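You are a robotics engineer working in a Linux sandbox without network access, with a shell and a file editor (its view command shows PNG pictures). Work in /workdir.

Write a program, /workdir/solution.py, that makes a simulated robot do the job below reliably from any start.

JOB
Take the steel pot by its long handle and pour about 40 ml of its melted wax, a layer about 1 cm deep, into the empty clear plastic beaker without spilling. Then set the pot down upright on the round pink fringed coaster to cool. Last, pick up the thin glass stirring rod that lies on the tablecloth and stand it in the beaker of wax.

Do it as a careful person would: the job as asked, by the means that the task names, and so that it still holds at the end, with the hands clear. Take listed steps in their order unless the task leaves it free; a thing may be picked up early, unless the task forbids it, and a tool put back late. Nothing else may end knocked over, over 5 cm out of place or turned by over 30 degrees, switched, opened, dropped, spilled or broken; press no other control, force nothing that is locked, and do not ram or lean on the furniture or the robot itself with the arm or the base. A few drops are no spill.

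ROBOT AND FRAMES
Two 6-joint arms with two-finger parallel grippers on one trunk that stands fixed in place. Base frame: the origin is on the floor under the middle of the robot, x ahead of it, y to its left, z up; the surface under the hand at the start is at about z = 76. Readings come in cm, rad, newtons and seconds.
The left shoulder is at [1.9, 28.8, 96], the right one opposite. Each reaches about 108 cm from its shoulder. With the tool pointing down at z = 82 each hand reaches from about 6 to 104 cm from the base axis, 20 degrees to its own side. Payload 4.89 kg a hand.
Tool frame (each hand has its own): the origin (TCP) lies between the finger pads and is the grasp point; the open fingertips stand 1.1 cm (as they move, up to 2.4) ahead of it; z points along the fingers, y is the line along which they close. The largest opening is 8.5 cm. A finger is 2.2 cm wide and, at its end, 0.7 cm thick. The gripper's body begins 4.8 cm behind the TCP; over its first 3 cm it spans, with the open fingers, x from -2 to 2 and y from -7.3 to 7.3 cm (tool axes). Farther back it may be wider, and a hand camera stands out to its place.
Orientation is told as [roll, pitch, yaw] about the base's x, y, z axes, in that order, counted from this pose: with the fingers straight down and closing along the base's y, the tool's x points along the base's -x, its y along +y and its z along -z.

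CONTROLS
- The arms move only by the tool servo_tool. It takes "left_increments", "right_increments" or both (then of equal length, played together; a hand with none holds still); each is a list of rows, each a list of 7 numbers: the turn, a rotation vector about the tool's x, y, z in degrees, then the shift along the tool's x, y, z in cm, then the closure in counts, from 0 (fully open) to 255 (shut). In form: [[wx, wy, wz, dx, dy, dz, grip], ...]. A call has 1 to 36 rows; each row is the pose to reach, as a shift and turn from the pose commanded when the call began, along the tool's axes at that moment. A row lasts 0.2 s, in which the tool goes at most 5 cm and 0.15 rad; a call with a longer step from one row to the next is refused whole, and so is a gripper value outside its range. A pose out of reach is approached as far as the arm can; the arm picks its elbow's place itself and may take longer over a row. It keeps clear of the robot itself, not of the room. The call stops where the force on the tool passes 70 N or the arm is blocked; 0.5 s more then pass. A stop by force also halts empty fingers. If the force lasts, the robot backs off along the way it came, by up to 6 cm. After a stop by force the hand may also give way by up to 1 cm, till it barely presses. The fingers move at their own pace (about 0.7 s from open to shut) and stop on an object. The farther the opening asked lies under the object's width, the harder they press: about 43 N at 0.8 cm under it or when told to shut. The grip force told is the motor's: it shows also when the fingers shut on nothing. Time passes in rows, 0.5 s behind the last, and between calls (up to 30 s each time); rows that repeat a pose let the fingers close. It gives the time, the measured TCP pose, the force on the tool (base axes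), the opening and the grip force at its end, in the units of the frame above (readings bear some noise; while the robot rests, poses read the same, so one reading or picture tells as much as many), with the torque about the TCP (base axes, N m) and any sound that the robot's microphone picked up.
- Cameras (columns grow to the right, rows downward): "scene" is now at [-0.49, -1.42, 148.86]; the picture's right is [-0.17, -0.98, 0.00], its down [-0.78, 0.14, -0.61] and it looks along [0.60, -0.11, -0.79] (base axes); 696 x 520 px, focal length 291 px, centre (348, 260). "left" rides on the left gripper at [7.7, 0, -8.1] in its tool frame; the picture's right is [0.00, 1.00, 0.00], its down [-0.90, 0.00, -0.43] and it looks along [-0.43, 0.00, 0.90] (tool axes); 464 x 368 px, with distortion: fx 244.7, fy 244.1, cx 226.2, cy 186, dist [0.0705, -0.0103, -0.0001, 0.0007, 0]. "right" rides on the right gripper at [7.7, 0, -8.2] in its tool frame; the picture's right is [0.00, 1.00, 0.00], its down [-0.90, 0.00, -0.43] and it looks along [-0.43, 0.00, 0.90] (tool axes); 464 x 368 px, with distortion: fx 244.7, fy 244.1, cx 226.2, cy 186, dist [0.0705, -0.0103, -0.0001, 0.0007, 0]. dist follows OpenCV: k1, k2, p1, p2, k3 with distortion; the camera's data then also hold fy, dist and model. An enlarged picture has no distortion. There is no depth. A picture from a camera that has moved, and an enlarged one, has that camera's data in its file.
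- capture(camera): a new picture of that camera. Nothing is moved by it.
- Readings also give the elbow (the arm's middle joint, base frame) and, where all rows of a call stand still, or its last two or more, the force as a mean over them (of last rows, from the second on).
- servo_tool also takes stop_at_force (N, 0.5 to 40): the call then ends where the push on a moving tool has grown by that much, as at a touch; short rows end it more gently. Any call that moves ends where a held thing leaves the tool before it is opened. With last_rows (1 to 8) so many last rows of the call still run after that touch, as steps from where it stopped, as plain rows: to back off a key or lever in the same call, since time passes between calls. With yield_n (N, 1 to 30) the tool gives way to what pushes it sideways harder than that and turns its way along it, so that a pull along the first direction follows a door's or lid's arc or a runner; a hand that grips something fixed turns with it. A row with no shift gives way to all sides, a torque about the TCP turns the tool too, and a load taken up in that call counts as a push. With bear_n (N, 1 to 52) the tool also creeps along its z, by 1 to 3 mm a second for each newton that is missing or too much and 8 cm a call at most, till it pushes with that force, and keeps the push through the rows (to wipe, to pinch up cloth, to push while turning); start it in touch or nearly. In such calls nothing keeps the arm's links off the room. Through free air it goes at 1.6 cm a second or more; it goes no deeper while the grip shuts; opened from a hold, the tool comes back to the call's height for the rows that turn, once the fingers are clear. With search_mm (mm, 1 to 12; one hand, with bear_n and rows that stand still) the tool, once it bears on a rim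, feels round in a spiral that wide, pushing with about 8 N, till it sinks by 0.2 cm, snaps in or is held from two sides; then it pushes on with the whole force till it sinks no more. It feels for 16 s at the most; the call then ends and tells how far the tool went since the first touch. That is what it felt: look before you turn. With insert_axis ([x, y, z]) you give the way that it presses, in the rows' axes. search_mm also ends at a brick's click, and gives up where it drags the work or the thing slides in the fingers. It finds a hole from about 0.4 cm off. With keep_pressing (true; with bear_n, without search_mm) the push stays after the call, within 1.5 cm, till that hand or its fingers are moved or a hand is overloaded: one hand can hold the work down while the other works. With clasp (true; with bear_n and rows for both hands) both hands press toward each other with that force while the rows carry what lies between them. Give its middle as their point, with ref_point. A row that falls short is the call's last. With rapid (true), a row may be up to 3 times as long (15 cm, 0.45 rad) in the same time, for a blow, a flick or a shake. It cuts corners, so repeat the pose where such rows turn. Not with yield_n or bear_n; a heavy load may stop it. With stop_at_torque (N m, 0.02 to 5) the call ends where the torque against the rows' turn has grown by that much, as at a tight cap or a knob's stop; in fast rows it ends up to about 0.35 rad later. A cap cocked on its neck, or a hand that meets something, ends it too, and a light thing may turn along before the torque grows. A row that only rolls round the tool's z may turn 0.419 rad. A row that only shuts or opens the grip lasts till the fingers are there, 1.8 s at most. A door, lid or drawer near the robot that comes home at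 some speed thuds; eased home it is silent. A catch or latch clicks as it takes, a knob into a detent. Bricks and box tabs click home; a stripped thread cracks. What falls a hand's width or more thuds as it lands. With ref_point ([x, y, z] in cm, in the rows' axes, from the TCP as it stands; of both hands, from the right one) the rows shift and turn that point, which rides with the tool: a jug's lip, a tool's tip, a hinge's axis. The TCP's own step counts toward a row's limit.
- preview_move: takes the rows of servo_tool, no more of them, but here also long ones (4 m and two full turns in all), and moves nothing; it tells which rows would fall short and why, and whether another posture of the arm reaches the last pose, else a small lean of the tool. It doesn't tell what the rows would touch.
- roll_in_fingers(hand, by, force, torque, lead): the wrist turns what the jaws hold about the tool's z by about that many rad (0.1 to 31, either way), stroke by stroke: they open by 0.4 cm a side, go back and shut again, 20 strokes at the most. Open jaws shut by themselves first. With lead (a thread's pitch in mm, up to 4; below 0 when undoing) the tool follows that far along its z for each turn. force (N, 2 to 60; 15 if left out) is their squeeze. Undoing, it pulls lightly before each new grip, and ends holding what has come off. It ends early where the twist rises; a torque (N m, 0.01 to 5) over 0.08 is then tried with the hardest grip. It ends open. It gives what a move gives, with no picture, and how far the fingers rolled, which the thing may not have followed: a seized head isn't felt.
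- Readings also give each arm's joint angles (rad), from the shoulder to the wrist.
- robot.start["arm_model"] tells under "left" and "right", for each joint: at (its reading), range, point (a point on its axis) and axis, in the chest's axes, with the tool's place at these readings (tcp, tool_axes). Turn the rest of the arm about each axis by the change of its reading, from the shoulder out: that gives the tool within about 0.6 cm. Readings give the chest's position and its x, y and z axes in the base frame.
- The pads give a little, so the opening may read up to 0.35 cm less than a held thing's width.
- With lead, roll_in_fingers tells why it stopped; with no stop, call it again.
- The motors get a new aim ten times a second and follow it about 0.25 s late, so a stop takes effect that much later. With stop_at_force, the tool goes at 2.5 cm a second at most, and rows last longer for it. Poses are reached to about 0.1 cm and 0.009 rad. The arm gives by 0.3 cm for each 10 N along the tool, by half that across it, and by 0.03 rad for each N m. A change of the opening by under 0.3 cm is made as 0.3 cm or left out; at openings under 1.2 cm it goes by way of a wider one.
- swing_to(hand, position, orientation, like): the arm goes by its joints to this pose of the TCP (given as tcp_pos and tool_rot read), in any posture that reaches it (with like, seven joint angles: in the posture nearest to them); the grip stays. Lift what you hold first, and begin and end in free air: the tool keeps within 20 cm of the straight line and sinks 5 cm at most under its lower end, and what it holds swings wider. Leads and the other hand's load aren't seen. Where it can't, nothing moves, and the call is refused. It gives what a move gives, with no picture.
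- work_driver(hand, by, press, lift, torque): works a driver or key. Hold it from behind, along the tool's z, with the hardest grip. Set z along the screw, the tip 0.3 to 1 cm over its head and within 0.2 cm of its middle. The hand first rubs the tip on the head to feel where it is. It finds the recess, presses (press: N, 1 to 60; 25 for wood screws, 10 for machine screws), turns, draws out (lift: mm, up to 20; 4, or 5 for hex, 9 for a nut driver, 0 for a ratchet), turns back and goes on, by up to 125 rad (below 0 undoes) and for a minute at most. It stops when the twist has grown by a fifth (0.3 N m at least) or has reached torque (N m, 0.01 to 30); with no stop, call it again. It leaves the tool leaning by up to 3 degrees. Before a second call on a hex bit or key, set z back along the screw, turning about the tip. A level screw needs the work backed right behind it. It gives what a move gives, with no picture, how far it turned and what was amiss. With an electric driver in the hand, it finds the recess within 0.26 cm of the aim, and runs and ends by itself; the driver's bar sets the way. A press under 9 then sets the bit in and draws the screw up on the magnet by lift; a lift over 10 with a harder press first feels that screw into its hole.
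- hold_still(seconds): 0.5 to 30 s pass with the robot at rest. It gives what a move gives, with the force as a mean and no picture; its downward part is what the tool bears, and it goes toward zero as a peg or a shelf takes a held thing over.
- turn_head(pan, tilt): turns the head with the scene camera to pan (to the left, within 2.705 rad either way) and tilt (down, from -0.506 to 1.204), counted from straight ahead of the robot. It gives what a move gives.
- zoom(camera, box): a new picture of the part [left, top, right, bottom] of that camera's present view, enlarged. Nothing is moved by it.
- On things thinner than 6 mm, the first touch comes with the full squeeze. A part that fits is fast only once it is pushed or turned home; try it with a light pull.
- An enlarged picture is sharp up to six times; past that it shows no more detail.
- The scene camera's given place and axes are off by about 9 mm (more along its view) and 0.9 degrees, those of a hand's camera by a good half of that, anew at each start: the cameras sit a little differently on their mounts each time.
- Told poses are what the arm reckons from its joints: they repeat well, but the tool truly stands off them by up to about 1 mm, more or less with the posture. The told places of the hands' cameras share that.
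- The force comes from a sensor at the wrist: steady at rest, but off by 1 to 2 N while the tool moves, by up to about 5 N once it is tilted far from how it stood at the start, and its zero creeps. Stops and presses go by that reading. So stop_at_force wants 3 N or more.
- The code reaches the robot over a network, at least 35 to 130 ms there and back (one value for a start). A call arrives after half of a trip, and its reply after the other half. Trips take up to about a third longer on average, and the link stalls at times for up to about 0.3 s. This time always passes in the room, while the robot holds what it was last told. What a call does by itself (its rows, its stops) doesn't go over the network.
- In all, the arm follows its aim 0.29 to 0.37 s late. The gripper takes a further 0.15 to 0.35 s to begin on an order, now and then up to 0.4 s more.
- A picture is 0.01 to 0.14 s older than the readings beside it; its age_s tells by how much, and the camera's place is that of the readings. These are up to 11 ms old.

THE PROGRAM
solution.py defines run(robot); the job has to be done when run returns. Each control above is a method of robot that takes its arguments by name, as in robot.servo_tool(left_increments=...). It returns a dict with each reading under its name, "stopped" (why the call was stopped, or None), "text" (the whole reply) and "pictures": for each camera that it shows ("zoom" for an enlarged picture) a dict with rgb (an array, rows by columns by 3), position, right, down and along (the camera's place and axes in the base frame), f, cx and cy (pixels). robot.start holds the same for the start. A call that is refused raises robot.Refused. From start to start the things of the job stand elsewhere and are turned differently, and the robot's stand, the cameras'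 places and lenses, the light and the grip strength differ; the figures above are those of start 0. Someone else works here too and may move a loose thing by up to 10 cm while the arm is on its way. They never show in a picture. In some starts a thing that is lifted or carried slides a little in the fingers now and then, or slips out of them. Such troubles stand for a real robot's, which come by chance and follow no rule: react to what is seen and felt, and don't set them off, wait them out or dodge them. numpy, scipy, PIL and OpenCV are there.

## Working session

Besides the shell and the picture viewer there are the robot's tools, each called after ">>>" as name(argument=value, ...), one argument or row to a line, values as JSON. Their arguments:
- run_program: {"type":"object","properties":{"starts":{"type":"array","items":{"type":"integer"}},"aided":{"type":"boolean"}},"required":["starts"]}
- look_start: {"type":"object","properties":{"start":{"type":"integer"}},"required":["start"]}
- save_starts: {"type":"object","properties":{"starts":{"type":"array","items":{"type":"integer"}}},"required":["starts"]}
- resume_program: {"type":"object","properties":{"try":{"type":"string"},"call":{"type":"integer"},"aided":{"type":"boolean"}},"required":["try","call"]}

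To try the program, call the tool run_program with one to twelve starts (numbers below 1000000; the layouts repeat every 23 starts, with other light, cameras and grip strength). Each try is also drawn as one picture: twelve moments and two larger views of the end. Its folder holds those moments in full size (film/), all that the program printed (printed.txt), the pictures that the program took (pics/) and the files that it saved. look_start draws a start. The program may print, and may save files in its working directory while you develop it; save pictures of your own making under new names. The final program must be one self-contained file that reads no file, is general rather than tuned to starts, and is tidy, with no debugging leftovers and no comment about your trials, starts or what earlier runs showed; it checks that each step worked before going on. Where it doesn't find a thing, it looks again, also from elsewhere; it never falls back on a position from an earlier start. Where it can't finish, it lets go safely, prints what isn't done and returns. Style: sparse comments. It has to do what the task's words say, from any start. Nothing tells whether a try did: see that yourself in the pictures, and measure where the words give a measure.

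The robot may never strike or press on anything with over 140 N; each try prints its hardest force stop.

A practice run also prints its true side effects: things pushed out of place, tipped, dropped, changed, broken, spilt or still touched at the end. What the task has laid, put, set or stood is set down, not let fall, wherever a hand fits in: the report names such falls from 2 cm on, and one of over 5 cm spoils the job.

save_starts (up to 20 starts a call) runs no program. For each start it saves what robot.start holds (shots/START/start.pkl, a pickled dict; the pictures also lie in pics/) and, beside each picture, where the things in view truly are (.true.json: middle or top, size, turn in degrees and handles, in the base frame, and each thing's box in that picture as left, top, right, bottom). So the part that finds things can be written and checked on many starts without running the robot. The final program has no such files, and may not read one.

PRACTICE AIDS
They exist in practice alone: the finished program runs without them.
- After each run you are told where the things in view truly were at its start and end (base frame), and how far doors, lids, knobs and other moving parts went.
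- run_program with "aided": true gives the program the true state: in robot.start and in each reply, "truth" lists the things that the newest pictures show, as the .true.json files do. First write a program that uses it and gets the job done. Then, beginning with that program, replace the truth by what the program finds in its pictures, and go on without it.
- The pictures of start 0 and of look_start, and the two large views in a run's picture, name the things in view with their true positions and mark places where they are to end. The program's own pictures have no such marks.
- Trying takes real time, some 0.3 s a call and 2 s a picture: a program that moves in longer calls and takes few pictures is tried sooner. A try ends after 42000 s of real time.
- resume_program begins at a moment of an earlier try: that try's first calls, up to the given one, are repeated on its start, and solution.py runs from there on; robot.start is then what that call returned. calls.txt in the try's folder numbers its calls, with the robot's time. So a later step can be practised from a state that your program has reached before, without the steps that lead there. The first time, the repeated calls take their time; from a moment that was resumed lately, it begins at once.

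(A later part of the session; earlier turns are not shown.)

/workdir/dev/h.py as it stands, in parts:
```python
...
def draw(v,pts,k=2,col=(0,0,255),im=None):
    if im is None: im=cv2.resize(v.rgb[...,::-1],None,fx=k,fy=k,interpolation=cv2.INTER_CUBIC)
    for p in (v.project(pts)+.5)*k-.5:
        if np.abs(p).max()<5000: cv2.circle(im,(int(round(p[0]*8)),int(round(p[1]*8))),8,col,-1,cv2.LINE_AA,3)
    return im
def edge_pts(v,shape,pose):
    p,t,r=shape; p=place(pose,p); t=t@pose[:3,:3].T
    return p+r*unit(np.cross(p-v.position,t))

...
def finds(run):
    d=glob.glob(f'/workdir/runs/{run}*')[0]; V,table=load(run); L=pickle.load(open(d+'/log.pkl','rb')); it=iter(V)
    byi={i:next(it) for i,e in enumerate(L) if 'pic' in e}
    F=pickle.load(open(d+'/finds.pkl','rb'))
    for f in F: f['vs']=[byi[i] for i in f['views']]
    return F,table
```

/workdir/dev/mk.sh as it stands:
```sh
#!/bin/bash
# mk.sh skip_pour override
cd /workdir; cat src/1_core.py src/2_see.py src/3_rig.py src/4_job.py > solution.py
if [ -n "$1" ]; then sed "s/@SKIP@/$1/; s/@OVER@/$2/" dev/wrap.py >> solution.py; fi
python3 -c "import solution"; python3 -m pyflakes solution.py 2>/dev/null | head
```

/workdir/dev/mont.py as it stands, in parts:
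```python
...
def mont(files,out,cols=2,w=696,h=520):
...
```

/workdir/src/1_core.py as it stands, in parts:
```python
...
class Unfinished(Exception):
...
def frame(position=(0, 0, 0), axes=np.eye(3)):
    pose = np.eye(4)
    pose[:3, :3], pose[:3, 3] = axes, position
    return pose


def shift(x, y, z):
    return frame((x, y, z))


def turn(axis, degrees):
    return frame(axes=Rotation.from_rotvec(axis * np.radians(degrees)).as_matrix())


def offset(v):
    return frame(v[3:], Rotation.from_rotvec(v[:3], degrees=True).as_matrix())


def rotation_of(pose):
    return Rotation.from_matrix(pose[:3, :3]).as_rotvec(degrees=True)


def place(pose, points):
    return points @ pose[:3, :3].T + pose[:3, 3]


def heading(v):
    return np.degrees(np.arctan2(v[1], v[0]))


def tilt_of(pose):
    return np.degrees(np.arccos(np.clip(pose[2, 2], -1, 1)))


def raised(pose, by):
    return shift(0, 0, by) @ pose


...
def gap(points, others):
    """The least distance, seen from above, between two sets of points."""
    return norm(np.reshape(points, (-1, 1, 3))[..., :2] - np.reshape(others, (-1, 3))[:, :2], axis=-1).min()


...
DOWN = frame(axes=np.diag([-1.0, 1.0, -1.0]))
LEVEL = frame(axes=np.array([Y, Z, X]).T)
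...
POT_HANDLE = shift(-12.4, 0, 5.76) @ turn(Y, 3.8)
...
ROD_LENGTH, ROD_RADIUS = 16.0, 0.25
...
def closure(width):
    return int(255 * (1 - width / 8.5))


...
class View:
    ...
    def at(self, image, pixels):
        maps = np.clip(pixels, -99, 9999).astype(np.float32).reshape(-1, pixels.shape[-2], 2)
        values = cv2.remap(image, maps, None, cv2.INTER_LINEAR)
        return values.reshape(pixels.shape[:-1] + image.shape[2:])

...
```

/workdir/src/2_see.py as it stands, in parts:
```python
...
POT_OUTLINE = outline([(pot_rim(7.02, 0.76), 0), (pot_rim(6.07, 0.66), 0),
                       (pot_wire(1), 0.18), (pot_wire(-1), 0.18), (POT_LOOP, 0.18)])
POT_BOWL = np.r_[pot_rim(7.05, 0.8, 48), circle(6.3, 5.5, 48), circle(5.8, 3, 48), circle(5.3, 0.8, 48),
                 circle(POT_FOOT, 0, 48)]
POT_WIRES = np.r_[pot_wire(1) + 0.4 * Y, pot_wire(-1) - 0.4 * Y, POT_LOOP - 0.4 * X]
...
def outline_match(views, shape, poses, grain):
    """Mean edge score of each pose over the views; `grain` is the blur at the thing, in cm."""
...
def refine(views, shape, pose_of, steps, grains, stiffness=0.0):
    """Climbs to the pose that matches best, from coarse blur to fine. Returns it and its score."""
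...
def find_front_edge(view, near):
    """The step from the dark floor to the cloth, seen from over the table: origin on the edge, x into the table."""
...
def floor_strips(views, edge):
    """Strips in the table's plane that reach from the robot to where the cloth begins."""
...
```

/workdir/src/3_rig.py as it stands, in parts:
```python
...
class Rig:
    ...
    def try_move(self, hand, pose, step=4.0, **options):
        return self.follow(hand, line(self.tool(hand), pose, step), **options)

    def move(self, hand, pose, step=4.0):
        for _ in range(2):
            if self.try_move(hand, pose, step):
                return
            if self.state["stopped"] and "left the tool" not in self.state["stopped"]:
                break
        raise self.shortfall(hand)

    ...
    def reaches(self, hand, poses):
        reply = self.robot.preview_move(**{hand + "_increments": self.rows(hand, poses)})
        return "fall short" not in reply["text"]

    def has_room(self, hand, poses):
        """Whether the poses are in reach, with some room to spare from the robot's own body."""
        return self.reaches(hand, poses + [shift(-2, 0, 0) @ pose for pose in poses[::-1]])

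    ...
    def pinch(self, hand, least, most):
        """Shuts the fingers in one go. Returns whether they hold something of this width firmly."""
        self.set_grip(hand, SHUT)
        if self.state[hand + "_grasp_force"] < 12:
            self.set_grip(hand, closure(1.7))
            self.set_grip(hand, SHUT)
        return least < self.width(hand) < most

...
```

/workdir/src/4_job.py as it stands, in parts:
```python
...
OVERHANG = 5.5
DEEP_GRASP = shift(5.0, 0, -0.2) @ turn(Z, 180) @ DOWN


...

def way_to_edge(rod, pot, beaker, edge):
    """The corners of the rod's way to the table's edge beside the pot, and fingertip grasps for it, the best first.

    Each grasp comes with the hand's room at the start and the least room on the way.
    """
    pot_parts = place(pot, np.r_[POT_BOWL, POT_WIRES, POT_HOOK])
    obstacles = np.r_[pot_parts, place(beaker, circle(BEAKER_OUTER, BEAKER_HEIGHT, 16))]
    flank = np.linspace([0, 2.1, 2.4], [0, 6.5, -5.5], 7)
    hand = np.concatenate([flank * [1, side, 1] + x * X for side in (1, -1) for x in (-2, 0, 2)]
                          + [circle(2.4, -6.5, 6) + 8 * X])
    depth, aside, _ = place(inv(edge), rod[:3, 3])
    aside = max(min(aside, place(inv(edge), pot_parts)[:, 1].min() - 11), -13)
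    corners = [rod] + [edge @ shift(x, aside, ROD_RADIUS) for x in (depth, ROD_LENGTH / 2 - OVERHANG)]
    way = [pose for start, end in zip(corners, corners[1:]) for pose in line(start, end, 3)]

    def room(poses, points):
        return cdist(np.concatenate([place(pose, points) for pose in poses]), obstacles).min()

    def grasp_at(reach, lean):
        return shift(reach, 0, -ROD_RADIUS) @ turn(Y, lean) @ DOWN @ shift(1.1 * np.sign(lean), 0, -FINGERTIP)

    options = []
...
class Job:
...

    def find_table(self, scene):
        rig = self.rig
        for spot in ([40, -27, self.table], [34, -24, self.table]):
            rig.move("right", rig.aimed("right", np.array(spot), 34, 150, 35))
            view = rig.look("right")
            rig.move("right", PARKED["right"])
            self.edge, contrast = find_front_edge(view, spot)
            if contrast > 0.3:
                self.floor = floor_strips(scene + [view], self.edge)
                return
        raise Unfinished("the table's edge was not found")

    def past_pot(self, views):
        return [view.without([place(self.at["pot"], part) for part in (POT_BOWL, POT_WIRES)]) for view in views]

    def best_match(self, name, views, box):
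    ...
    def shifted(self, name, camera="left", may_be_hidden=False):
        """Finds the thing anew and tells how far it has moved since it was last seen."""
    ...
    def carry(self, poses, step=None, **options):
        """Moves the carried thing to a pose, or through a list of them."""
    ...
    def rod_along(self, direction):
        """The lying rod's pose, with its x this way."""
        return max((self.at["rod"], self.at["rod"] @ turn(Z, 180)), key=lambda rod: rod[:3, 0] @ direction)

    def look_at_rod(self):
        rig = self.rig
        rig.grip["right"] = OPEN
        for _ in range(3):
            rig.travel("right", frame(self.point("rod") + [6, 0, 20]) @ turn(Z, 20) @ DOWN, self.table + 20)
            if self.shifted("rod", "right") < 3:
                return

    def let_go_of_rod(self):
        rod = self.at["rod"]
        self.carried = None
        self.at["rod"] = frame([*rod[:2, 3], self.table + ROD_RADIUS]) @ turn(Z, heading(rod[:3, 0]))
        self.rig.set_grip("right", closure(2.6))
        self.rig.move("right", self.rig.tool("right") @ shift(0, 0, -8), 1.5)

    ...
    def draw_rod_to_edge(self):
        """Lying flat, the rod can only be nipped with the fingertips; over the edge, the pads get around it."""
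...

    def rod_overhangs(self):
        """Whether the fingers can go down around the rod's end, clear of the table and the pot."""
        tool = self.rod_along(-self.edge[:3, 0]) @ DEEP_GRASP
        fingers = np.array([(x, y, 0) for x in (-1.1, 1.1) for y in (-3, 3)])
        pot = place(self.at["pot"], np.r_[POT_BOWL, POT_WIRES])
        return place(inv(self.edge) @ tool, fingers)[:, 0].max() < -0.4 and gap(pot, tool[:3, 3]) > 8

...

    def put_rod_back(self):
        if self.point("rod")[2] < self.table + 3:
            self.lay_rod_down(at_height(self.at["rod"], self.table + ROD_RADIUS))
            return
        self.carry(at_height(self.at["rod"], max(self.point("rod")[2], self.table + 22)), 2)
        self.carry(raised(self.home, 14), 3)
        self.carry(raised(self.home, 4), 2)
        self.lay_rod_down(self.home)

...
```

```bash
cd /workdir && cat > /tmp/x.py <<'EOF'


def run(robot):
    class R: pass
    st = robot.start
    axes = Rotation.from_euler("xyz", st["right_tool_rot"]).as_matrix()
    tool = frame(st["right_tcp_pos"], axes) @ DOWN
    print('tool', tool[:3,3].round(1), st['right_tool_rot'], st['right_joint angles'])
    def prev(poses):
        rows=[np.r_[rotation_of(s), s[:3,3], 100].tolist() for s in inv(tool) @ np.array(poses)]
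        return robot.preview_move(right_increments=rows)['text']
    g = frame([29.8,-32.6,76.05], tool[:3,:3])
    print(prev([raised(g,14), raised(g,5), raised(g,3), g]))
    for lean in (0, 12, -12):
        print('lean', lean)
        for y in (-44,-40,-36,-32,-28,-24,-20,-16,-12,-8,0):
            row=''
            for x in (26,28,30,32,34):
                g = frame([x,y,76.05]) @ turn(Y, lean) @ DOWN
                t = prev([frame([40,y,90]) @ DOWN, raised(g,5), g])
                row += '#' if 'fall short' in t else '.'
            print(y,row)
EOF
cat src/*.py /tmp/x.py > solution.py; grep -n "^DOWN\|^LEVEL\|^ROD_\|^FINGERTIP\|^WORK_AREA" src/1_core.py src/2_see.py; grep -n -A28 "^def find_front_edge" src/2_see.py
```

```text
src/1_core.py:109:DOWN = frame(axes=np.diag([-1.0, 1.0, -1.0]))
src/1_core.py:110:LEVEL = frame(axes=np.array([Y, Z, X]).T)
src/1_core.py:111:WORK_AREA = (26, 102, -46, 38)
src/1_core.py:113:FINGERTIP = 2.4
src/1_core.py:122:ROD_LENGTH, ROD_RADIUS = 16.0, 0.25
src/2_see.py:36:ROD_AXIS = np.linspace(-X, X, 33) * ROD_LENGTH / 2
src/2_see.py:37:ROD_OUTLINE = outline([(ROD_AXIS, ROD_RADIUS)])
148:def find_front_edge(view, near):
149-    """The step from the dark floor to the cloth, seen from over the table: origin on the edge, x into the table."""
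150-    step, best = 0.1, (np.eye(4), -1.0)
151-    area = grid((-16, 16, -14, 14), 0, step)[:, ::5]
152-    for yaw in np.arange(-20, 20.1, 1):
153-        pose = frame(near) @ turn(Z, yaw)
154-        colours, seen = from_above([view], place(pose, area))
155-        grey = colours.mean(2)
156-        rise = ((grey[6:] - grey[:-6]) * seen[6:] * seen[:-6]).mean(1)
157-        if rise.max() > best[1]:
158-            best = pose @ shift(area[3:-3, 0, 0][rise > 0.8 * rise.max()].mean(), 0, 0), rise.max()
159-    return best
160-
161-
162-def floor_strips(views, edge):
163-    """Strips in the table's plane that reach from the robot to where the cloth begins."""
164-    area = grid((-1, 70, -30, 70), 0, 1.0)
165-    cloth = np.zeros(area.shape[:2], bool)
166-    for view in views:
167-        colours, seen = from_above([view], place(edge, area))
168-        grey = colours.mean(2) * seen * (area[..., 0] >= 0)
169-        cloth |= grey > np.percentile(grey[grey > 0], 85) - 0.25
170-    begins = median_filter(np.where(cloth.any(0), area[cloth.argmax(0), 0, 0], 70), 7)
171-    return [place(edge, np.array([(x, y + side, 0) for x in (-20, end) for side in (-0.6, 0.6)]))
172-            for y, end in zip(area[0, :, 1], begins)]
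173-
174-
175-def find_coaster(views, box, table, floor):
176-    """Pink dots inside a straw-coloured ring."""
```

>>> resume_program(
  try="032_start101",
  call=248,
)

```text
start 101: the program ran to its end; ended at 315 s after 166 calls; force stops 0; side effects: none; picture: runs/033_start101/film.png
truly, at the start (base frame, cm): melting pot middle [78.2, 12.4, 86.4], turned -109.0 degrees; plastic beaker middle [76.8, -5.5, 81.6], turned -132.0 degrees; fringed coaster middle [57.3, -1.4, 76.2], turned 87.0 degrees; glass stirring rod middle [43.0, -23.0, 76.2], turned -90.0 degrees; wax beaker top [76.8, -5.5, 77.5], turned -132.0 degrees; power strip switch middle [61.9, 26.2, 79.0], turned to 12.0 degrees (shut -12.0, open 12.0); hot plate plug middle [70.0, 26.3, 79.0], turned -90.0 degrees; empty tealight tin middle [77.5, 30.6, 86.8], turned -93.0 degrees; power strip middle [66.3, 26.3, 77.4], turned -90.0 degrees; empty tealight tin middle [80.1, 29.5, 87.2], turned -80.0 degrees; hot plate cord middle [63.8, 20.7, 74.9]; empty tealight tin middle [75.0, 34.6, 85.5], turned -90.0 degrees; empty tealight tin middle [74.9, 37.8, 87.0], turned -107.0 degrees; empty tealight tin middle [82.9, 31.5, 87.8], turned -76.0 degrees; empty tealight tin middle [78.6, 35.2, 86.0], turned 172.0 degrees; heat dial middle [78.6, 4.9, 78.2], turned to 0.0 degrees (shut 0.0, open 180.0)
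truly, at the end (base frame, cm): melting pot middle [53.0, 0.0, 79.6], turned -104.0 degrees; plastic beaker middle [76.8, -5.5, 81.6], turned -132.0 degrees; fringed coaster middle [57.3, -1.4, 76.2], turned 87.0 degrees; glass stirring rod middle [34.8, -32.6, 76.2], turned -91.0 degrees; wax beaker top [76.8, -5.5, 77.5], turned -132.0 degrees; heat dial middle [78.6, 4.9, 78.2], turned to 0.0 degrees (shut 0.0, open 180.0); hot plate middle [83.0, 11.0, 79.6], turned -90.0 degrees; wood slice coaster middle [76.4, -5.1, 76.5], turned -50.0 degrees; hot plate plug middle [70.0, 26.3, 79.0], turned -90.0 degrees; hot plate cord middle [63.8, 20.7, 74.9]; power strip switch middle [61.9, 26.2, 79.0], turned to 12.0 degrees (shut -12.0, open 12.0); empty tealight tin middle [80.1, 29.5, 87.2], turned -80.0 degrees; power strip middle [66.3, 26.3, 77.4], turned -90.0 degrees; empty tealight tin middle [75.0, 34.6, 85.5], turned -90.0 degrees; empty tealight tin middle [83.5, 30.2, 84.0], turned -79.0 degrees; empty tealight tin middle [81.7, 27.9, 78.5], turned -9.0 degrees
truly, parts that move: power strip switch turns from -12 (shut) to 12 (open) degrees: 12 at the start, 12 to 12 on the way, 12 at the end; heat dial turns from 0 (shut) to 180 (open) degrees: 0 at the start, 0 to 0 on the way, 0 at the end
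tool [ 36.2 -32.6  90.2] [-0.002, -0.003, -0.004] [-0.133, -0.333, 0.0, 2.494, 2.162, 1.571, -0.129]
right hand would fall short: row 3, 4 (row 3: the arm would meet the robot's body; short by 2.3 cm and 0.0 rad; no clear posture reaches the last pose from here; it does with the tool turned by [-0.262, 0.0, 0.0] rad about the base axes)
lean 0
-44 ####.
-40 ####.
-36 ####.
-32 ###..
-28 ##...
-24 #....
-20 .....
-16 .....
-12 .....
-8 .....
0 .....
lean 12
-44 ##...
-40 ##...
-36 #....
-32 #....
-28 .....
-24 .....
-20 .....
-16 .....
-12 .....
-8 .....
0 .....
lean -12
-44 #####
-40 #####
-36 #####
-32 #####
-28 #####
-24 ####.
-20 ##...
-16 .....
-12 .....
-8 .....
0 .....
```

```bash
cd /workdir && cp -r src src_old4 && python3 - <<'EOF'
p='src/4_job.py'; s=open(p).read()
def rep(a,b):
    global s
    assert s.count(a)==1,(a,s.count(a)); s=s.replace(a,b)
rep('''DEEP_GRASP = shift(5.0, 0, -0.2) @ turn(Z, 180) @ DOWN
''','''END_GRASPS = [shift(5.0, 0, -0.2) @ turn(Z, 180) @ turn(Y, lean) @ DOWN for lean in (0, 8, 16)]
''')
rep('''def way_to_edge(rod, pot, beaker, edge):
''','''def over_edge(edge, aside):
    return edge @ shift(ROD_LENGTH / 2 - OVERHANG, aside, ROD_RADIUS)


def way_to_edge(rod, pot, beaker, edge):
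''')
rep('''    aside = max(min(aside, place(inv(edge), pot_parts)[:, 1].min() - 11), -13)
    corners = [rod] + [edge @ shift(x, aside, ROD_RADIUS) for x in (depth, ROD_LENGTH / 2 - OVERHANG)]
''','''    aside = min(max(aside, 0), place(inv(edge), pot_parts)[:, 1].min() - 11)
    corners = [rod, edge @ shift(depth, aside, ROD_RADIUS), over_edge(edge, aside)]
''')
rep('''    def find_table(self, scene):
        rig = self.rig
''','''    def find_table(self, scene):
        """Notes the table's edge, with its origin as far to the right as the hand gets at a rod lying over it."""
        rig = self.rig
''')
rep('''            self.edge, contrast = find_front_edge(view, spot)
            if contrast > 0.3:
                self.floor = floor_strips(scene + [view], self.edge)
                return
''','''            edge, contrast = find_front_edge(view, spot)
            if contrast > 0.3:
                self.floor = floor_strips(scene + [view], edge)
                for aside in range(-12, 13, 3):
                    self.edge = edge @ shift(0, aside, 0)
                    if rig.has_room("right", [over_edge(self.edge, 0) @ turn(Z, 180) @ END_GRASPS[0]]):
                        break
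                return
''')
a=s.index('    def rod_overhangs(self):'); b=s.index('    def put_rod_back(self):')
s=s[:a]+'''    def end_grasp(self):
        """A grasp in reach that goes down around the rod's end, clear of the table and the pot, if there is one."""
        rod = self.rod_along(-self.edge[:3, 0])
        tool = rod @ END_GRASPS[0]
        fingers = np.array([(x, y, 0) for x in (-1.1, 1.1) for y in (-3, 3)])
        pot = place(self.at["pot"], np.r_[POT_BOWL, POT_WIRES])
        if place(inv(self.edge) @ tool, fingers)[:, 0].max() > -0.4 or gap(pot, tool[:3, 3]) < 8:
            return None
        return next((grasp for grasp in END_GRASPS if self.rig.reaches("right", [shift(-1, 0, 0) @ rod @ grasp])), None)

    def grip_rod_end(self):
        rig = self.rig
        rod = self.rod_along(-self.edge[:3, 0])
        rig.move("right", raised(frame(rod[:3, 3] + 3 * self.edge[:3, 0], (rod @ END_GRASPS[0])[:3, :3]), 14), 3)
        grasp = self.end_grasp() if self.shifted("rod", "right") < 1.5 else None
        if grasp is None:
            return
        rod = self.rod_along(-self.edge[:3, 0])
        rig.grip["right"] = closure(3.6)
        rig.move("right", raised(rod @ grasp, 5), 3)
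        rig.move("right", raised(rod @ grasp, 3), 1)
        if rig.try_move("right", rod @ grasp, 0.25, stop_at_force=4) and rig.pinch("right", 0.2, 0.8):
            self.carried, self.held, self.home = "rod", inv(rig.tool("right")) @ rod, rod
            self.carry(raised(rod, 3.6), 1)
            self.carry(raised(rod, 4) @ shift(-8, 0, 0), 2)
        else:
            self.let_go_of_rod()

    def take_rod(self):
        for _ in range(8):
            self.look_at_rod()
            if self.end_grasp() is None:
                self.draw_rod_to_edge()
            else:
                self.grip_rod_end()
            if self.carried:
                return
        raise Unfinished("the rod could not be gripped")

'''+s[b:]
open(p,'w').write(s)
EOF
dev/mk.sh 0 0; awk 'length>120' src/4_job.py; cat dev/brief.sh
```

```text
#!/bin/bash
sed -E 's/stopped in row//; s/\(right hand\): the force on the tool changed by as much as//; s/fit_held_//; s/np.float64//' "$1" | cut -c1-${2:-140}
```

>>> run_program(
  starts=[101,118],
  aided=true,
)

```text
start 101: the program ran to its end; ended at 312 s after 253 calls; force stops 0; side effects: none; picture: runs/034_start101/film.png
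truly, at the start (base frame, cm): melting pot middle [78.2, 12.4, 86.4], turned -109.0 degrees; plastic beaker middle [76.8, -5.5, 81.6], turned -132.0 degrees; fringed coaster middle [57.3, -1.4, 76.2], turned 87.0 degrees; glass stirring rod middle [43.0, -23.0, 76.2], turned -90.0 degrees; wax beaker top [76.8, -5.5, 77.5], turned -132.0 degrees; power strip switch middle [61.9, 26.2, 79.0], turned to 12.0 degrees (shut -12.0, open 12.0); hot plate plug middle [70.0, 26.3, 79.0], turned -90.0 degrees; empty tealight tin middle [77.5, 30.6, 86.8], turned -93.0 degrees; power strip middle [66.3, 26.3, 77.4], turned -90.0 degrees; empty tealight tin middle [80.1, 29.5, 87.2], turned -80.0 degrees; hot plate cord middle [63.8, 20.7, 74.9]; empty tealight tin middle [75.0, 34.6, 85.5], turned -90.0 degrees; empty tealight tin middle [74.9, 37.8, 87.0], turned -107.0 degrees; empty tealight tin middle [82.9, 31.5, 87.8], turned -76.0 degrees; empty tealight tin middle [78.6, 35.2, 86.0], turned 172.0 degrees; heat dial middle [78.6, 4.9, 78.2], turned to 0.0 degrees (shut 0.0, open 180.0)
truly, at the end (base frame, cm): melting pot middle [53.0, -0.1, 79.6], turned -104.0 degrees; plastic beaker middle [76.8, -5.5, 81.6], turned -132.0 degrees; fringed coaster middle [57.3, -1.4, 76.2], turned 87.0 degrees; glass stirring rod middle [78.1, -4.4, 84.2], turned -118.0 degrees; wax beaker top [76.8, -5.5, 77.5], turned -132.0 degrees; empty tealight tin middle [74.9, 37.8, 87.0], turned -107.0 degrees; empty tealight tin middle [75.0, 34.6, 85.5], turned -90.0 degrees; power strip switch middle [61.9, 26.2, 79.0], turned to 12.0 degrees (shut -12.0, open 12.0); empty tealight tin middle [77.5, 30.6, 86.8], turned -93.0 degrees; empty tealight tin middle [78.6, 35.2, 86.0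], turned 172.0 degrees; empty tealight tin middle [80.1, 29.5, 87.2], turned -80.0 degrees; empty tealight tin middle [80.9, 38.1, 85.9], turned -103.0 degrees; empty tealight tin middle [82.1, 36.7, 87.3], turned -89.0 degrees; hot plate plug middle [70.0, 26.3, 79.0], turned -90.0 degrees; power strip middle [66.3, 26.3, 77.4], turned -90.0 degrees
truly, parts that move: power strip switch turns from -12 (shut) to 12 (open) degrees: 12 at the start, 12 to 12 on the way, 12 at the end; heat dial turns from 0 (shut) to 180 (open) degrees: 0 at the start, 0 to 0 on the way, 0 at the end
The beaker holds about 40 ml of wax, 1.2 cm deep.
depth 1.22 tilt 54.4

start 118: the program ran to its end; ended at 307 s after 248 calls; force stops 0; side effects: none; picture: runs/034_start118/film.png
truly, at the start (base frame, cm): melting pot middle [78.2, 22.4, 86.4], turned -109.0 degrees; plastic beaker middle [76.8, 4.5, 81.6], turned -132.0 degrees; fringed coaster middle [42.8, 15.2, 76.2], turned -174.0 degrees; glass stirring rod middle [43.0, -13.0, 76.2], turned -90.0 degrees; wax beaker top [76.8, 4.5, 77.5], turned -132.0 degrees; paper tissue middle [68.1, -11.4, 76.7], its own corners [[68.5, -6.4, 76.6], [68.1, -6.4, 76.6], [68.1, -6.4, 76.7], [68.5, -6.5, 76.7]], 29% lying open; paper tissue middle [67.4, -10.2, 76.5], its own corners [[68.8, -5.4, 76.2], [68.4, -5.4, 76.2], [68.4, -5.4, 76.3], [68.8, -5.5, 76.4]], 28% lying open; power strip switch middle [61.9, 36.2, 79.0], turned to 12.0 degrees (shut -12.0, open 12.0); paper tissue middle [67.3, -8.7, 76.2], its own corners [[69.5, -4.2, 76.0], [69.1, -4.1, 76.1], [69.0, -4.1, 76.1], [69.4, -4.3, 76.2]], 29% lying open; empty tealight tin middle [77.5, 40.6, 86.8], turned -93.0 degrees; empty tealight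 tin middle [74.9, 47.8, 87.0], turned -107.0 degrees; empty tealight tin middle [76.3, 40.2, 84.7], turned -74.0 degrees; empty tealight tin middle [80.1, 39.5, 87.2], turned -80.0 degrees; empty tealight tin middle [75.0, 44.6, 85.5], turned -90.0 degrees; empty tealight tin middle [75.3, 42.2, 84.0], turned -91.0 degrees; hot plate plug middle [70.0, 36.3, 79.0], turned -90.0 degrees
truly, at the end (base frame, cm): melting pot middle [38.4, 16.5, 79.6], turned -104.0 degrees; plastic beaker middle [76.8, 4.5, 81.6], turned -132.0 degrees; fringed coaster middle [42.8, 15.2, 76.2], turned -174.0 degrees; glass stirring rod middle [78.1, 5.6, 84.2], turned 146.0 degrees; wax beaker top [76.8, 4.5, 77.5], turned -132.0 degrees; power strip switch middle [61.9, 36.2, 79.0], turned to 12.0 degrees (shut -12.0, open 12.0); empty tealight tin middle [74.9, 47.8, 87.0], turned -107.0 degrees; empty tealight tin middle [77.5, 40.6, 86.8], turned -93.0 degrees; hot plate plug middle [70.0, 36.3, 79.0], turned -90.0 degrees; power strip middle [66.3, 36.3, 77.4], turned -90.0 degrees; empty tealight tin middle [80.1, 39.5, 87.2], turned -80.0 degrees; empty tealight tin middle [78.6, 45.2, 86.0], turned 172.0 degrees; empty tealight tin middle [82.9, 41.5, 87.8], turned -76.0 degrees; empty tealight tin middle [82.1, 46.7, 87.3], turned -89.0 degrees; empty tealight tin middle [80.9, 48.1, 85.9], turned -103.0 degrees; hot plate cord middle [63.8, 30.7, 74.9]
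truly, parts that move: power strip switch turns from -12 (shut) to 12 (open) degrees: 12 at the start, 12 to 12 on the way, 12 at the end; heat dial turns from 0 (shut) to 180 (open) degrees: 0 at the start, 0 to 0 on the way, 0 at the end
The beaker holds about 37 ml of wax, 1.1 cm deep.
depth 1.12 tilt 53.2
```

```bash
cd /workdir && dev/brief.sh runs/034_start118/dev.txt 130 | sed -n '/take_pot/,/pour_wax ->/p' | head -50; sed -n 70,135p runs/032_start118/calls.txt | awk '{printf "%s:%s:%s ", $1,$2,$4}'; ls runs/032_start118/pics | sed -n 40,75p | tr '\n' ' '
```

```text
[72] take_pot
[76]  find pot 0.791 err [0.1, 0.0, 0.0] -0.0 
[85]  find pot 0.798 err [0.0, 0.0, 0.0] -0.2 
[91]  find pot 0.798 err [-0.0, 0.0, 0.1] -0.1 
[97]   grip 255 w 0.46 gf 37.4 tcp [71.19, 25.53, 89.11] F [-0.1, -1.8, 0.4]
[99]   pot 0.80 err [0.1, 0.0, 0.1] tilt 2.4/2 slide [2.3, -0.6, -0.7] [0.06, 0.05, 0.01] w 0.46
[101] bring_pot_to_beaker
[110]   pot 0.83 err [0.0, -0.0, 0.1] tilt 0.6/1 slide [2.0, -0.9, -0.3] [0.04, -0.04, 0.03] w 0.46
[110]  find beaker 0.598 err [0.1, -0.1, 0.1] 0.0 
[115]  find beaker 0.576 err [0.0, -0.2, 0.1] 0.0 
[115] bring_pot_to_beaker -> True
[115] pour
[120]   pot 0.76 err [0.0, -0.2, 0.1] tilt 23.9/24 slide [2.2, -0.7, 1.1] [0.15, -0.39, -0.04] w 0.46
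[120]   depth 0.00 at 24.1 match 0.58 
[122]   pot 0.80 err [-0.1, -0.0, 0.1] tilt 26.1/26 slide [1.6, -0.7, 0.4] [-0.04, -0.21, 0.14] w 0.46
[122]   depth 0.00 at 25.8 match 0.58 
[125]   pot 0.78 err [-0.0, -0.0, 0.2] tilt 28.4/28 slide [1.6, -0.9, -0.1] [-0.06, -0.13, 0.1] w 0.46
[125]   depth 0.00 at 28.0 match 0.59 
[127]   pot 0.78 err [0.0, -0.3, 0.3] tilt 29.9/30 slide [1.7, -0.7, 2.5] [0.07, -0.77, 0.1] w 0.46
[127]   depth 0.00 at 29.9 match 0.57 
[129]   pot 0.71 err [0.4, -0.6, 0.2] tilt 33.5/32 slide [0.8, -0.6, -2.0] [0.48, -0.28, -0.08] w 0.46
[129]   depth 0.00 at 33.5 match 0.57 
[132]   pot 0.72 err [0.3, -0.5, 0.1] tilt 35.2/34 slide [0.8, -0.7, -1.3] [0.46, -0.31, -0.08] w 0.46
[132]   depth 0.00 at 35.3 match 0.58 
[134]   pot 0.71 err [0.3, -0.6, 0.2] tilt 37.2/36 slide [0.8, -0.6, -2.2] [0.41, -0.26, -0.1] w 0.46
[134]   depth 0.00 at 37.2 match 0.58 
[136]   pot 0.70 err [0.3, -0.6, 0.1] tilt 39.9/38 slide [0.4, -0.2, -2.2] [0.43, -0.26, -0.14] w 0.46
[136]   depth 0.00 at 39.5 match 0.57 
[138]   pot 0.76 err [0.0, 0.1, 0.0] tilt 40.6/40 slide [1.5, -1.3, -0.8] [0.02, 0.03, 0.05] w 0.46
[138]   depth 0.00 at 40.6 match 0.57 
[140]   pot 0.71 err [0.3, -0.3, -0.1] tilt 43.5/42 slide [1.1, -1.2, -4.4] [0.43, 0.51, -0.26] w 0.46
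[140]   depth 0.00 at 43.5 match 0.56 
[143]   pot 0.76 err [0.1, -0.1, 0.1] tilt 45.1/44 slide [1.1, -0.8, -1.5] [0.09, 0.08, 0.01] w 0.46
[143]   depth 0.00 at 45.1 match 0.55 
[146]   pot 0.71 err [0.1, -0.1, 0.0] tilt 47.8/46 slide [0.5, -0.5, -1.3] [0.08, 0.06, 0.07] w 0.46
[146]   depth 0.00 at 47.2 match 0.56 
[148]   pot 0.71 err [0.1, 0.0, 0.1] tilt 48.9/48 slide [1.1, -0.6, -0.7] [0.05, -0.06, 0.08] w 0.46
[148]   depth 0.16 at 49.0 match 0.54 
[150]   pot 0.70 err [0.2, -0.1, 0.0] tilt 51.3/50 slide [0.5, -0.4, -1.7] [0.17, 0.1, 0.04] w 0.46
[150]   depth 0.40 at 50.8 match 0.51 
[152]   pot 0.74 err [0.0, -0.1, 0.1] tilt 52.4/51 slide [0.8, -0.5, -0.9] [0.1, -0.04, 0.07] w 0.46
[155]   depth 0.92 at 52.1 match 0.51 
[156]   pot 0.74 err [-0.0, -0.0, -0.0] tilt 53.1/52 slide [1.3, -0.9, -2.5] [-0.0, 0.36, -0.05] w 0.46
[159]   depth 1.10 at 53.2 match 0.50 
[164]   depth 1.12 at 41.0 match 0.51 
[168] pour_wax -> True
70:132.5:servo_tool 71:132.6:zoom 72:132.7:zoom 73:133.2:zoom 74:133.2:zoom 75:136.1:servo_tool 76:137.2:servo_tool 77:137.3:zoom 78:137.4:zoom 79:139.2:servo_tool 80:142.5:servo_tool 81:142.6:zoom 82:142.7:zoom 83:143.1:zoom 84:145.0:servo_tool 85:145.1:zoom 86:145.2:zoom 87:145.7:zoom 88:147.3:servo_tool 89:147.4:zoom 90:147.5:zoom 91:148.0:zoom 92:149.9:servo_tool 93:152.5:hold_still 94:152.6:zoom 95:154.7:servo_tool 96:155.8:servo_tool 97:157.0:servo_tool 98:159.5:servo_tool 99:160.4:servo_tool 100:162.3:servo_tool 101:162.4:zoom 102:162.5:zoom 103:162.9:zoom 104:163.0:zoom 105:165.9:servo_tool 106:167.0:servo_tool 107:167.1:zoom 108:167.2:zoom 109:169.2:servo_tool 110:172.5:servo_tool 111:172.6:zoom 112:172.7:zoom 113:173.2:zoom 114:174.7:servo_tool 115:174.8:zoom 116:174.9:zoom 117:175.3:zoom 118:176.9:servo_tool 119:176.9:zoom 120:177.1:zoom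 121:177.6:zoom 122:179.1:servo_tool 123:179.2:zoom 124:179.3:zoom 125:179.8:zoom 126:181.5:servo_tool 127:181.6:zoom 128:181.7:zoom 129:182.1:zoom 130:183.6:servo_tool 131:183.7:zoom 132:183.8:zoom 133:184.2:zoom 134:185.7:servo_tool 135:185.8:zoom 040_zoom.png 042_zoom.json 042_zoom.png 043_zoom.json 043_zoom.png 046_zoom.json 046_zoom.png 047_zoom.json 047_zoom.png 052_zoom.json 052_zoom.png 053_zoom.json 053_zoom.png 057_zoom.json 057_zoom.png 058_zoom.json 058_zoom.png 064_zoom.json 064_zoom.png 065_zoom.json 065_zoom.png 069_zoom.json 069_zoom.png 070_zoom.json 070_zoom.png 074_zoom.json 074_zoom.png 075_zoom.json 075_zoom.png 080_zoom.json 080_zoom.png 081_zoom.json 081_zoom.png 087_zoom.json 087_zoom.png 088_zoom.json 
```

```bash
cd /workdir && dev/brief.sh runs/034_start101/dev.txt 150 | sed -n '/take_rod/,$p' | head -70
```

```text
[218] take_rod
[222]   fit rod 0.57 [0.0, 0.0, -0.1] 0.0
[222] draw_rod_to_edge
[225]   fit rod 0.52 [0.1, 0.0, -0.1] -0.0
[227]   fit rod 0.61 [0.1, 0.0, -0.1] -0.0
[232]   ! right  9   miss [0.04, -0.01, 0.79] 0.2 at [43.17, -23.0, 78.43] F [-0.5, 0.1, 0.7]
[234]   grip 255 w 0.49 gf 38.2 tcp [43.15, -23.0, 78.45] F [-0.8, 0.1, 0.7]
[242] let_go_of_rod
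[244]   grip 177 w 2.59 gf 0.1 tcp [34.98, -22.98, 78.48] F [0.3, -0.4, 0.9]
[249]   fit rod 0.77 [0.1, 0.1, -0.1] 0.7
[249] grip_rod_end
[251]   fit rod 0.78 [0.1, 0.0, -0.1] 0.7
[260]   grip 255 w 0.41 gf 37.2 tcp [29.85, -22.5, 75.95] F [-0.1, -0.1, 1.1]
[264] bring_rod_to_beaker
[277]   rod 0.69 err [-0.0, 0.2, 0.0] tilt 22.0/22 change [-0.0, 0.2, 0.0] [0.0, 0.09, 0.02] w 0.41
[277]  find beaker 0.558 err [-0.1, 0.0, 0.0] 0.0 
[279] bring_rod_to_beaker -> True
[279] lower_rod
[282]   rod 0.60 err [-0.1, 0.1, 0.0] tilt 21.5/22 change [0.0, -0.6, -0.0] [-0.0, -0.05, -0.02] w 0.41
[291] let_go_of_rod
[292]   grip 177 w 2.59 gf 0.1 tcp [79.83, -2.93, 89.44] F [-0.2, 0.3, 0.7]
[295] stand_back
[302] rod_in_beaker
[302]  find beaker 0.498 err [-0.1, 0.1, -0.1] 0.0 
[302]   find_standing_rod 0.49 err [-0.1, 0.1, 0.0] tilt 35.1/34 w 2.59
[302] rod_in_beaker -> True
[302] pot_on_coaster
[307]  find pot 0.856 err [-0.0, -0.0, -0.1] -0.2 
[307]  find coaster 0.023 err [-0.9, 9.8, -0.1] 0.0 (under pot) 
[307] pot_on_coaster -> True
[307] finish
[312] stand_back
[312] wall 1403 cpu 37 {'melting pot': ([53.0, -0.1, 79.6], -104.0, 0), 'plastic beaker': ([76.8, -5.5, 81.6], -132.0, 0), 'fringed coaster': ([57.3, 
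```

```bash
cd /workdir && sed -n 1,147p src/2_see.py
```

```text
# ---------------------------------------------------------------- finding things

def outline(curves):
    """Points, tangents and sideways offsets of the edges of curves, each given with its thickness."""
    parts = []
    for points, radius in curves:
        tangents = unit(np.gradient(points, axis=0))
        parts += [(points, tangents, np.full((len(points), 1), r)) for r in {radius, -radius}]
    return [np.concatenate(column) for column in zip(*parts)]


def pot_rim(radius, spout, count=72):
    ring = circle(1.0, 0, count)
    from_spout = np.degrees(np.arccos(np.abs(ring[:, 1:2])))
    return ring * (radius + spout * np.exp(-(from_spout / 11.4) ** 1.5)) + 6.1 * Z


def pot_wire(side):
    back = np.arange(7.4, 17.9, 0.5)
    return np.c_[-back, side * np.interp(back, [7, 14, 18], [1.7, 1.1, 1.25]),
                 np.interp(back, [7, 14, 18], [5.35, 5.87, 6.05])]


POT_LOOP = circle(1.12, 6.05, 16)[5:12] - 17.9 * X
POT_RINGS = outline([(circle(7.1, 6.1, 24), 0), (circle(6.1, 6.1, 24), 0)])
POT_OUTLINE = outline([(pot_rim(7.02, 0.76), 0), (pot_rim(6.07, 0.66), 0),
                       (pot_wire(1), 0.18), (pot_wire(-1), 0.18), (POT_LOOP, 0.18)])
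POT_BOWL = np.r_[pot_rim(7.05, 0.8, 48), circle(6.3, 5.5, 48), circle(5.8, 3, 48), circle(5.3, 0.8, 48),
                 circle(POT_FOOT, 0, 48)]
POT_WIRES = np.r_[pot_wire(1) + 0.4 * Y, pot_wire(-1) - 0.4 * Y, POT_LOOP - 0.4 * X]
POT_HOOK = np.array([(9.7, y, z) for y in (-1.8, 0, 1.8) for z in (4, 6)])
BEAKER_OUTLINE = outline([(np.linspace(0.6 * Z, 8.4 * Z, 16), 3.3), (circle(3.55, 9.0, 28), 0),
                          (circle(3.3, 0.15, 14), 0)])
WALL_HEIGHTS = np.arange(-1.0, 4.5, 0.02)
# The rod's frame: origin at its middle, x towards the end that is gripped.
ROD_AXIS = np.linspace(-X, X, 33) * ROD_LENGTH / 2
ROD_OUTLINE = outline([(ROD_AXIS, ROD_RADIUS)])


def edge_scores(view, shape, poses, sigma):
    """For each pose and outline point: how well the picture's edge runs along it, and whether it is in view."""
    points, tangents, radii = shape
    axes = np.swapaxes(poses[..., :3, :3], -1, -2)
    points, tangents = points @ axes + poses[..., None, :3, 3], tangents @ axes
    points = points + radii * unit(np.cross(points - view.position, tangents))
    pixels = view.project(points)
    tx, ty = np.moveaxis(unit(view.project(points + 0.1 * tangents) - pixels), -1, 0)
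    a, b, free = np.moveaxis(view.at(view.edges(sigma), pixels), -1, 0)
    return a * (ty * ty - tx * tx) - 2 * b * tx * ty, free


def blur_at(view, point, grain):
    return max(0.8, round(2 * grain * view.focal[0] / norm(point - view.position)) / 2)


def outline_match(views, shape, poses, grain):
    """Mean edge score of each pose over the views; `grain` is the blur at the thing, in cm."""
    poses = poses.reshape(-1, 4, 4)
    total, seen = np.zeros((2, len(poses)))
    for view in views:
        sigma = blur_at(view, poses[:, :3, 3].mean(0), grain)
        near = np.flatnonzero((np.abs(view.project(poses[:, :3, 3]) / view.size - 0.5) < 0.8).all(1))
        for i in range(0, len(near), 2000):
            part = near[i:i + 2000]
            scores, free = edge_scores(view, shape, poses[part], sigma)
            total[part] += scores.sum(1)
            seen[part] += free.sum(1)
    return total / np.maximum(seen, 0.7 * len(shape[0]))


def refine(views, shape, pose_of, steps, grains, stiffness=0.0):
    """Climbs to the pose that matches best, from coarse blur to fine. Returns it and its score."""
    def cost(v):
        return np.sum(stiffness * v * v) - outline_match(views, shape, pose_of(v * steps), grain)[0]

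    x = np.zeros(len(steps))
    for grain in grains:
        simplex = x + np.r_[[np.zeros(len(x))], np.eye(len(x)) * 2 * grain]
        x = minimize(cost, x, method="Nelder-Mead",
                     options=dict(initial_simplex=simplex, xatol=0.2 * grain, fatol=5e-4, maxfev=400)).x
    return pose_of(x * steps), -cost(x)


def best_of(views, shape, poses, grain):
    return poses[outline_match(views, shape, np.array(poses), grain).argmax()]


def likely_places(views, shape, box, z, step, count):
    points = grid(box, z, step).reshape(-1, 3)
    poses = np.tile(np.eye(4), (len(points), 1, 1))
    poses[:, :3, 3] = points
    scores = outline_match(views, shape, poses, 0.3 * step)
    for _ in range(count):
        best = scores.argmax()
        yield poses[best]
        scores[norm(points - points[best], axis=1) < 1.5] = -1


def fit_standing_pot(views, guess):
    return refine(views, POT_OUTLINE, lambda v: shift(*v[:3]) @ guess @ turn(Z, v[3]), np.array([1, 1, 0.5, 5]),
                  (0.25, 0.12, 0.06), np.array([0, 0, 0.01, 0]))


def find_pot(views, box, table, floor):
    turns = np.array([turn(Z, yaw) for yaw in range(0, 360, 3)])
    guesses = [best_of(views, POT_OUTLINE, spot @ turns, 0.25) for height in (PLATE_HEIGHT, COASTER_HEIGHT)
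               for spot in likely_places(views, POT_RINGS, box, table + height, 0.6, 6)]
    guesses.sort(key=lambda pose: -outline_match(views, POT_OUTLINE, pose, 0.2)[0])
    best = max((fit_standing_pot(views, guess) for guess in guesses[:3]), key=lambda fit: fit[1])
    others = [best[0] @ turn(Z, 180), best_of(views, POT_OUTLINE, best[0] @ turns[5:-4], 0.15)]
    return max([best] + [fit_standing_pot(views, other) for other in others], key=lambda fit: fit[1])


def fit_held_pot(views, tool, held):
    """The handle may have slid and turned between the pads; it can hardly leave their plane."""
    handle = LEVEL @ held @ POT_HANDLE
    handle = tool @ inv(LEVEL) @ frame(handle[:3, 3] * [1, 1, 0]) @ turn(Z, heading(handle[:3, 0]))

    def moved(v):
        return handle @ offset(v) @ inv(POT_HANDLE)

    slides = [moved([0, 0, yaw, x, y, 0]) for yaw in range(-14, 15, 2)
              for x in np.arange(-1.2, 1.3, 0.4) for y in (-0.6, 0, 0.6)]
    handle = best_of(views, POT_OUTLINE, slides, 0.2) @ POT_HANDLE
    return refine(views, POT_OUTLINE, moved, np.array([1.5, 2.5, 4, 1, 1, 0.3]), (0.2, 0.1, 0.06),
                  np.array([0.004, 0.004, 0, 0, 0, 0.01]))


def find_beaker(views, box, table, floor):
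    views = [view.without(floor) for view in views]
    fits = [refine(views, BEAKER_OUTLINE, lambda v: shift(*v) @ spot, np.array([1, 1, 0.5]), (0.1, 0.05),
                   np.array([0, 0, 0.05]))
            for height in (SLICE_HEIGHT, 0)
            for spot in likely_places(views, BEAKER_OUTLINE, box, table + height, 0.35, 4)]
    return max(fits, key=lambda fit: fit[1])


def from_above(views, points):
    """The views' blended log colours at points of a plane, and where any view sees them."""
    total, weight = 0, 1e-6
    for view in views:
        sharpness = view.focal[0] / norm(points - view.position, axis=-1)
        share = (view.sample(cv2.erode(view.free(), np.ones((3, 3))), points) > 0.99) * sharpness ** 2
        total, weight = total + share[..., None] * view.sample(view.log(), points), weight + share
    return (total / weight[..., None]).astype(np.float32), (weight > 4).astype(np.float32)
```

```bash
cd /workdir && cat dev/h.py; python3 - <<'EOF'
from PIL import Image
ims=[Image.open(f'/workdir/runs/032_start118/pics/{n}_zoom.png') for n in ('087','088')]
import glob
print(sorted(glob.glob('/workdir/runs/032_start118/pics/*.png'))[28:50])
EOF
```

```text
import sys,pickle,time,glob
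for f in ('src/1_core.py','src/2_see.py'): exec(compile(open('/workdir/'+f).read(),f,'exec'))
sys.path.insert(0,'/workdir/dev'); from mont import mont
np.set_printoptions(precision=2,suppress=True,linewidth=170)
def load(run):
    d=glob.glob(f'/workdir/runs/{run}*')[0]; L=pickle.load(open(d+'/log.pkl','rb'))
    f=[e for e in L if e['tag']=='fix'][-1]; out=[]
    for e in L:
        if 'pic' not in e: continue
        e['pic']['rgb']=cv2.imdecode(e['pic']['rgb'],1) if e['pic']['rgb'].ndim<3 else e['pic']['rgb']; v=View(e['pic'],e['camera'],f['fix'][e['camera']],e['hidden']); v.e=e; v.tag=e['tag']; out.append(v)
    return out,f['table']
def t_pot(v):
    t=v.e['truth']['melting pot']; return frame([*t['centre'][:2],t['foot_top_z'][0]])@turn(Z,t['yaw']+90)@shift(5,0,0)
def t_beaker(v):
    t=v.e['truth']['plastic beaker']; return np.array([*t['centre'][:2],t['foot_top_z'][0]])
def t_coaster(v): return np.array([*v.e['truth']['fringed coaster']['centre'][:2],76.])
def t_rod(v):
    t=v.e['truth']['glass stirring rod']; return frame([*t['centre'][:2],76.25])@turn(Z,t['yaw']+90)
def draw(v,pts,k=2,col=(0,0,255),im=None):
    if im is None: im=cv2.resize(v.rgb[...,::-1],None,fx=k,fy=k,interpolation=cv2.INTER_CUBIC)
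    for p in (v.project(pts)+.5)*k-.5:
        if np.abs(p).max()<5000: cv2.circle(im,(int(round(p[0]*8)),int(round(p[1]*8))),8,col,-1,cv2.LINE_AA,3)
    return im
def edge_pts(v,shape,pose):
    p,t,r=shape; p=place(pose,p); t=t@pose[:3,:3].T
    return p+r*unit(np.cross(p-v.position,t))

def ready(run):
    d=glob.glob(f'/workdir/runs/{run}*')[0]
    L=pickle.load(open(d+'/log.pkl','rb')); f=[e for e in L if e['tag']=='fix'][-1]; V=[]
    for e in L:
        if e['tag']=='fix': break
        e['pic']['rgb']=cv2.imdecode(e['pic']['rgb'],1) if e['pic']['rgb'].ndim<3 else e['pic']['rgb']; v=View(e['pic'],e['camera'],f['fix'][e['camera']],e['hidden']); v.e=e; V.append(v)
    return [v for v in V if v.camera=='scene'][-4:],[v for v in V if v.camera!='scene'],V[-1],f['table']
def topdown(vs,box,z,step=0.15):
    col,seen=from_above(vs,grid(box,z,step))
    return np.clip(np.exp(col)-20,0,255).astype(np.uint8)[::-1,::-1,::-1].copy()
def finds(run):
    d=glob.glob(f'/workdir/runs/{run}*')[0]; V,table=load(run); L=pickle.load(open(d+'/log.pkl','rb')); it=iter(V)
    byi={i:next(it) for i,e in enumerate(L) if 'pic' in e}
    F=pickle.load(open(d+'/finds.pkl','rb'))
    for f in F: f['vs']=[byi[i] for i in f['views']]
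    return F,table
['/workdir/runs/032_start118/pics/064_zoom.png', '/workdir/runs/032_start118/pics/065_zoom.png', '/workdir/runs/032_start118/pics/069_zoom.png', '/workdir/runs/032_start118/pics/070_zoom.png', '/workdir/runs/032_start118/pics/074_zoom.png', '/workdir/runs/032_start118/pics/075_zoom.png', '/workdir/runs/032_start118/pics/080_zoom.png', '/workdir/runs/032_start118/pics/081_zoom.png', '/workdir/runs/032_start118/pics/087_zoom.png', '/workdir/runs/032_start118/pics/088_zoom.png', '/workdir/runs/032_start118/pics/089_zoom.png', '/workdir/runs/032_start118/pics/090_zoom.png', '/workdir/runs/032_start118/pics/094_zoom.png', '/workdir/runs/032_start118/pics/095_zoom.png', '/workdir/runs/032_start118/pics/098_zoom.png', '/workdir/runs/032_start118/pics/099_zoom.png', '/workdir/runs/032_start118/pics/100_zoom.png', '/workdir/runs/032_start118/pics/103_zoom.png', '/workdir/runs/032_start118/pics/104_zoom.png', '/workdir/runs/032_start118/pics/105_zoom.png', '/workdir/runs/032_start118/pics/107_zoom.png', '/workdir/runs/032_start118/pics/108_zoom.png']
```

```bash
cd /workdir && cat > /tmp/t1.py <<'EOF'
exec(open('/workdir/dev/h.py').read())
F,table=finds('034_start118')
F=[f for f in F if f['kind']=='fit_held_pot']
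good=inv(F[1]['args'][0])@F[1]['pose']
def local(views,tool,held):
    handle = LEVEL @ held @ POT_HANDLE
    handle = tool @ inv(LEVEL) @ frame(handle[:3, 3] * [1, 1, 0]) @ turn(Z, heading(handle[:3, 0]))
    return refine(views, POT_OUTLINE, lambda v: handle @ offset(v) @ inv(POT_HANDLE), np.array([1.5, 2.5, 4, 1, 1, 0.3]), (0.1, 0.06),np.array([0.004, 0.004, 0, 0, 0, 0.01]))
ims=[]
for f in F[2:18]:
    tool=f['args'][0]; t=f['true']
    p,s=local(f['vs'],tool,good)
    c=lambda pose:(place(pose,np.array([-5,0,3.25]))-t['centre']).round(2)
    print(t['tilt'],'old',round(f['score'],3),c(f['pose']),'local',round(s,3),c(p),round(tilt_of(p),1),[round(outline_match([v],POT_OUTLINE,p,0.06)[0],2) for v in f['vs']])
f=F[8]
mont([draw(v,edge_pts(v,POT_OUTLINE,f['pose']),1) for v in f['vs']],'/tmp/a.png') if False else cv2.imwrite('/tmp/a.png',np.hstack([cv2.resize(draw(v,edge_pts(v,POT_OUTLINE,f['pose']),1),(696,520)) for v in f['vs']]))
EOF
python3 /tmp/t1.py
```

```text
24 old 0.76 [ 0.05 -0.23  0.11] local 0.799 [-0.   -0.08  0.16] 24.6 [np.float64(0.63), np.float64(0.67)]
26 old 0.798 [-0.06 -0.02  0.14] local 0.794 [-0.09  0.02  0.12] 25.8 [np.float64(0.55), np.float64(0.65)]
28 old 0.779 [-0.04 -0.04  0.19] local 0.78 [-0.02 -0.03  0.19] 28.4 [np.float64(0.52), np.float64(0.65)]
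30 old 0.775 [ 0.04 -0.25  0.26] local 0.773 [ 0.08 -0.    0.06] 30.3 [np.float64(0.44), np.float64(0.69)]
32 old 0.714 [ 0.37 -0.6   0.2 ] local 0.756 [-0.02 -0.11  0.26] 32.4 [np.float64(0.28), np.float64(0.64)]
34 old 0.72 [ 0.33 -0.47  0.11] local 0.771 [-0.02  0.05  0.07] 34.3 [np.float64(0.32), np.float64(0.67)]
36 old 0.709 [ 0.27 -0.6   0.19] local 0.755 [-0.06 -0.08  0.18] 36.3 [np.float64(0.25), np.float64(0.67)]
38 old 0.704 [ 0.27 -0.59  0.14] local 0.747 [-0.01  0.02  0.08] 39.2 [np.float64(0.15), np.float64(0.66)]
40 old 0.758 [0.03 0.08 0.04] local 0.747 [0.01 0.04 0.14] 40.2 [np.float64(0.12), np.float64(0.67)]
42 old 0.711 [ 0.29 -0.29 -0.07] local 0.68 [ 0.07 -0.25  0.22] 43.7 [np.float64(0.01), np.float64(0.67)]
44 old 0.763 [ 0.06 -0.12  0.06] local 0.765 [ 0.03 -0.09  0.06] 45.3 [np.float64(0.07), np.float64(0.69)]
46 old 0.713 [ 0.08 -0.07  0.04] local 0.715 [ 0.08 -0.06  0.04] 47.9 [np.float64(0.02), np.float64(0.7)]
48 old 0.711 [0.06 0.02 0.15] local 0.707 [ 0.12 -0.07  0.17] 49.6 [np.float64(0.0), np.float64(0.7)]
50 old 0.703 [ 0.15 -0.13  0.03] local 0.718 [ 0.14 -0.14  0.08] 50.9 [np.float64(0.0), np.float64(0.72)]
51 old 0.737 [ 0.03 -0.1   0.14] local 0.738 [ 0.01 -0.08  0.16] 52.4 [np.float64(0.01), np.float64(0.73)]
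52 old 0.744 [-0.02 -0.05 -0.02] local 0.737 [-0.07 -0.02  0.11] 53.0 [np.float64(0.01), np.float64(0.73)]
```

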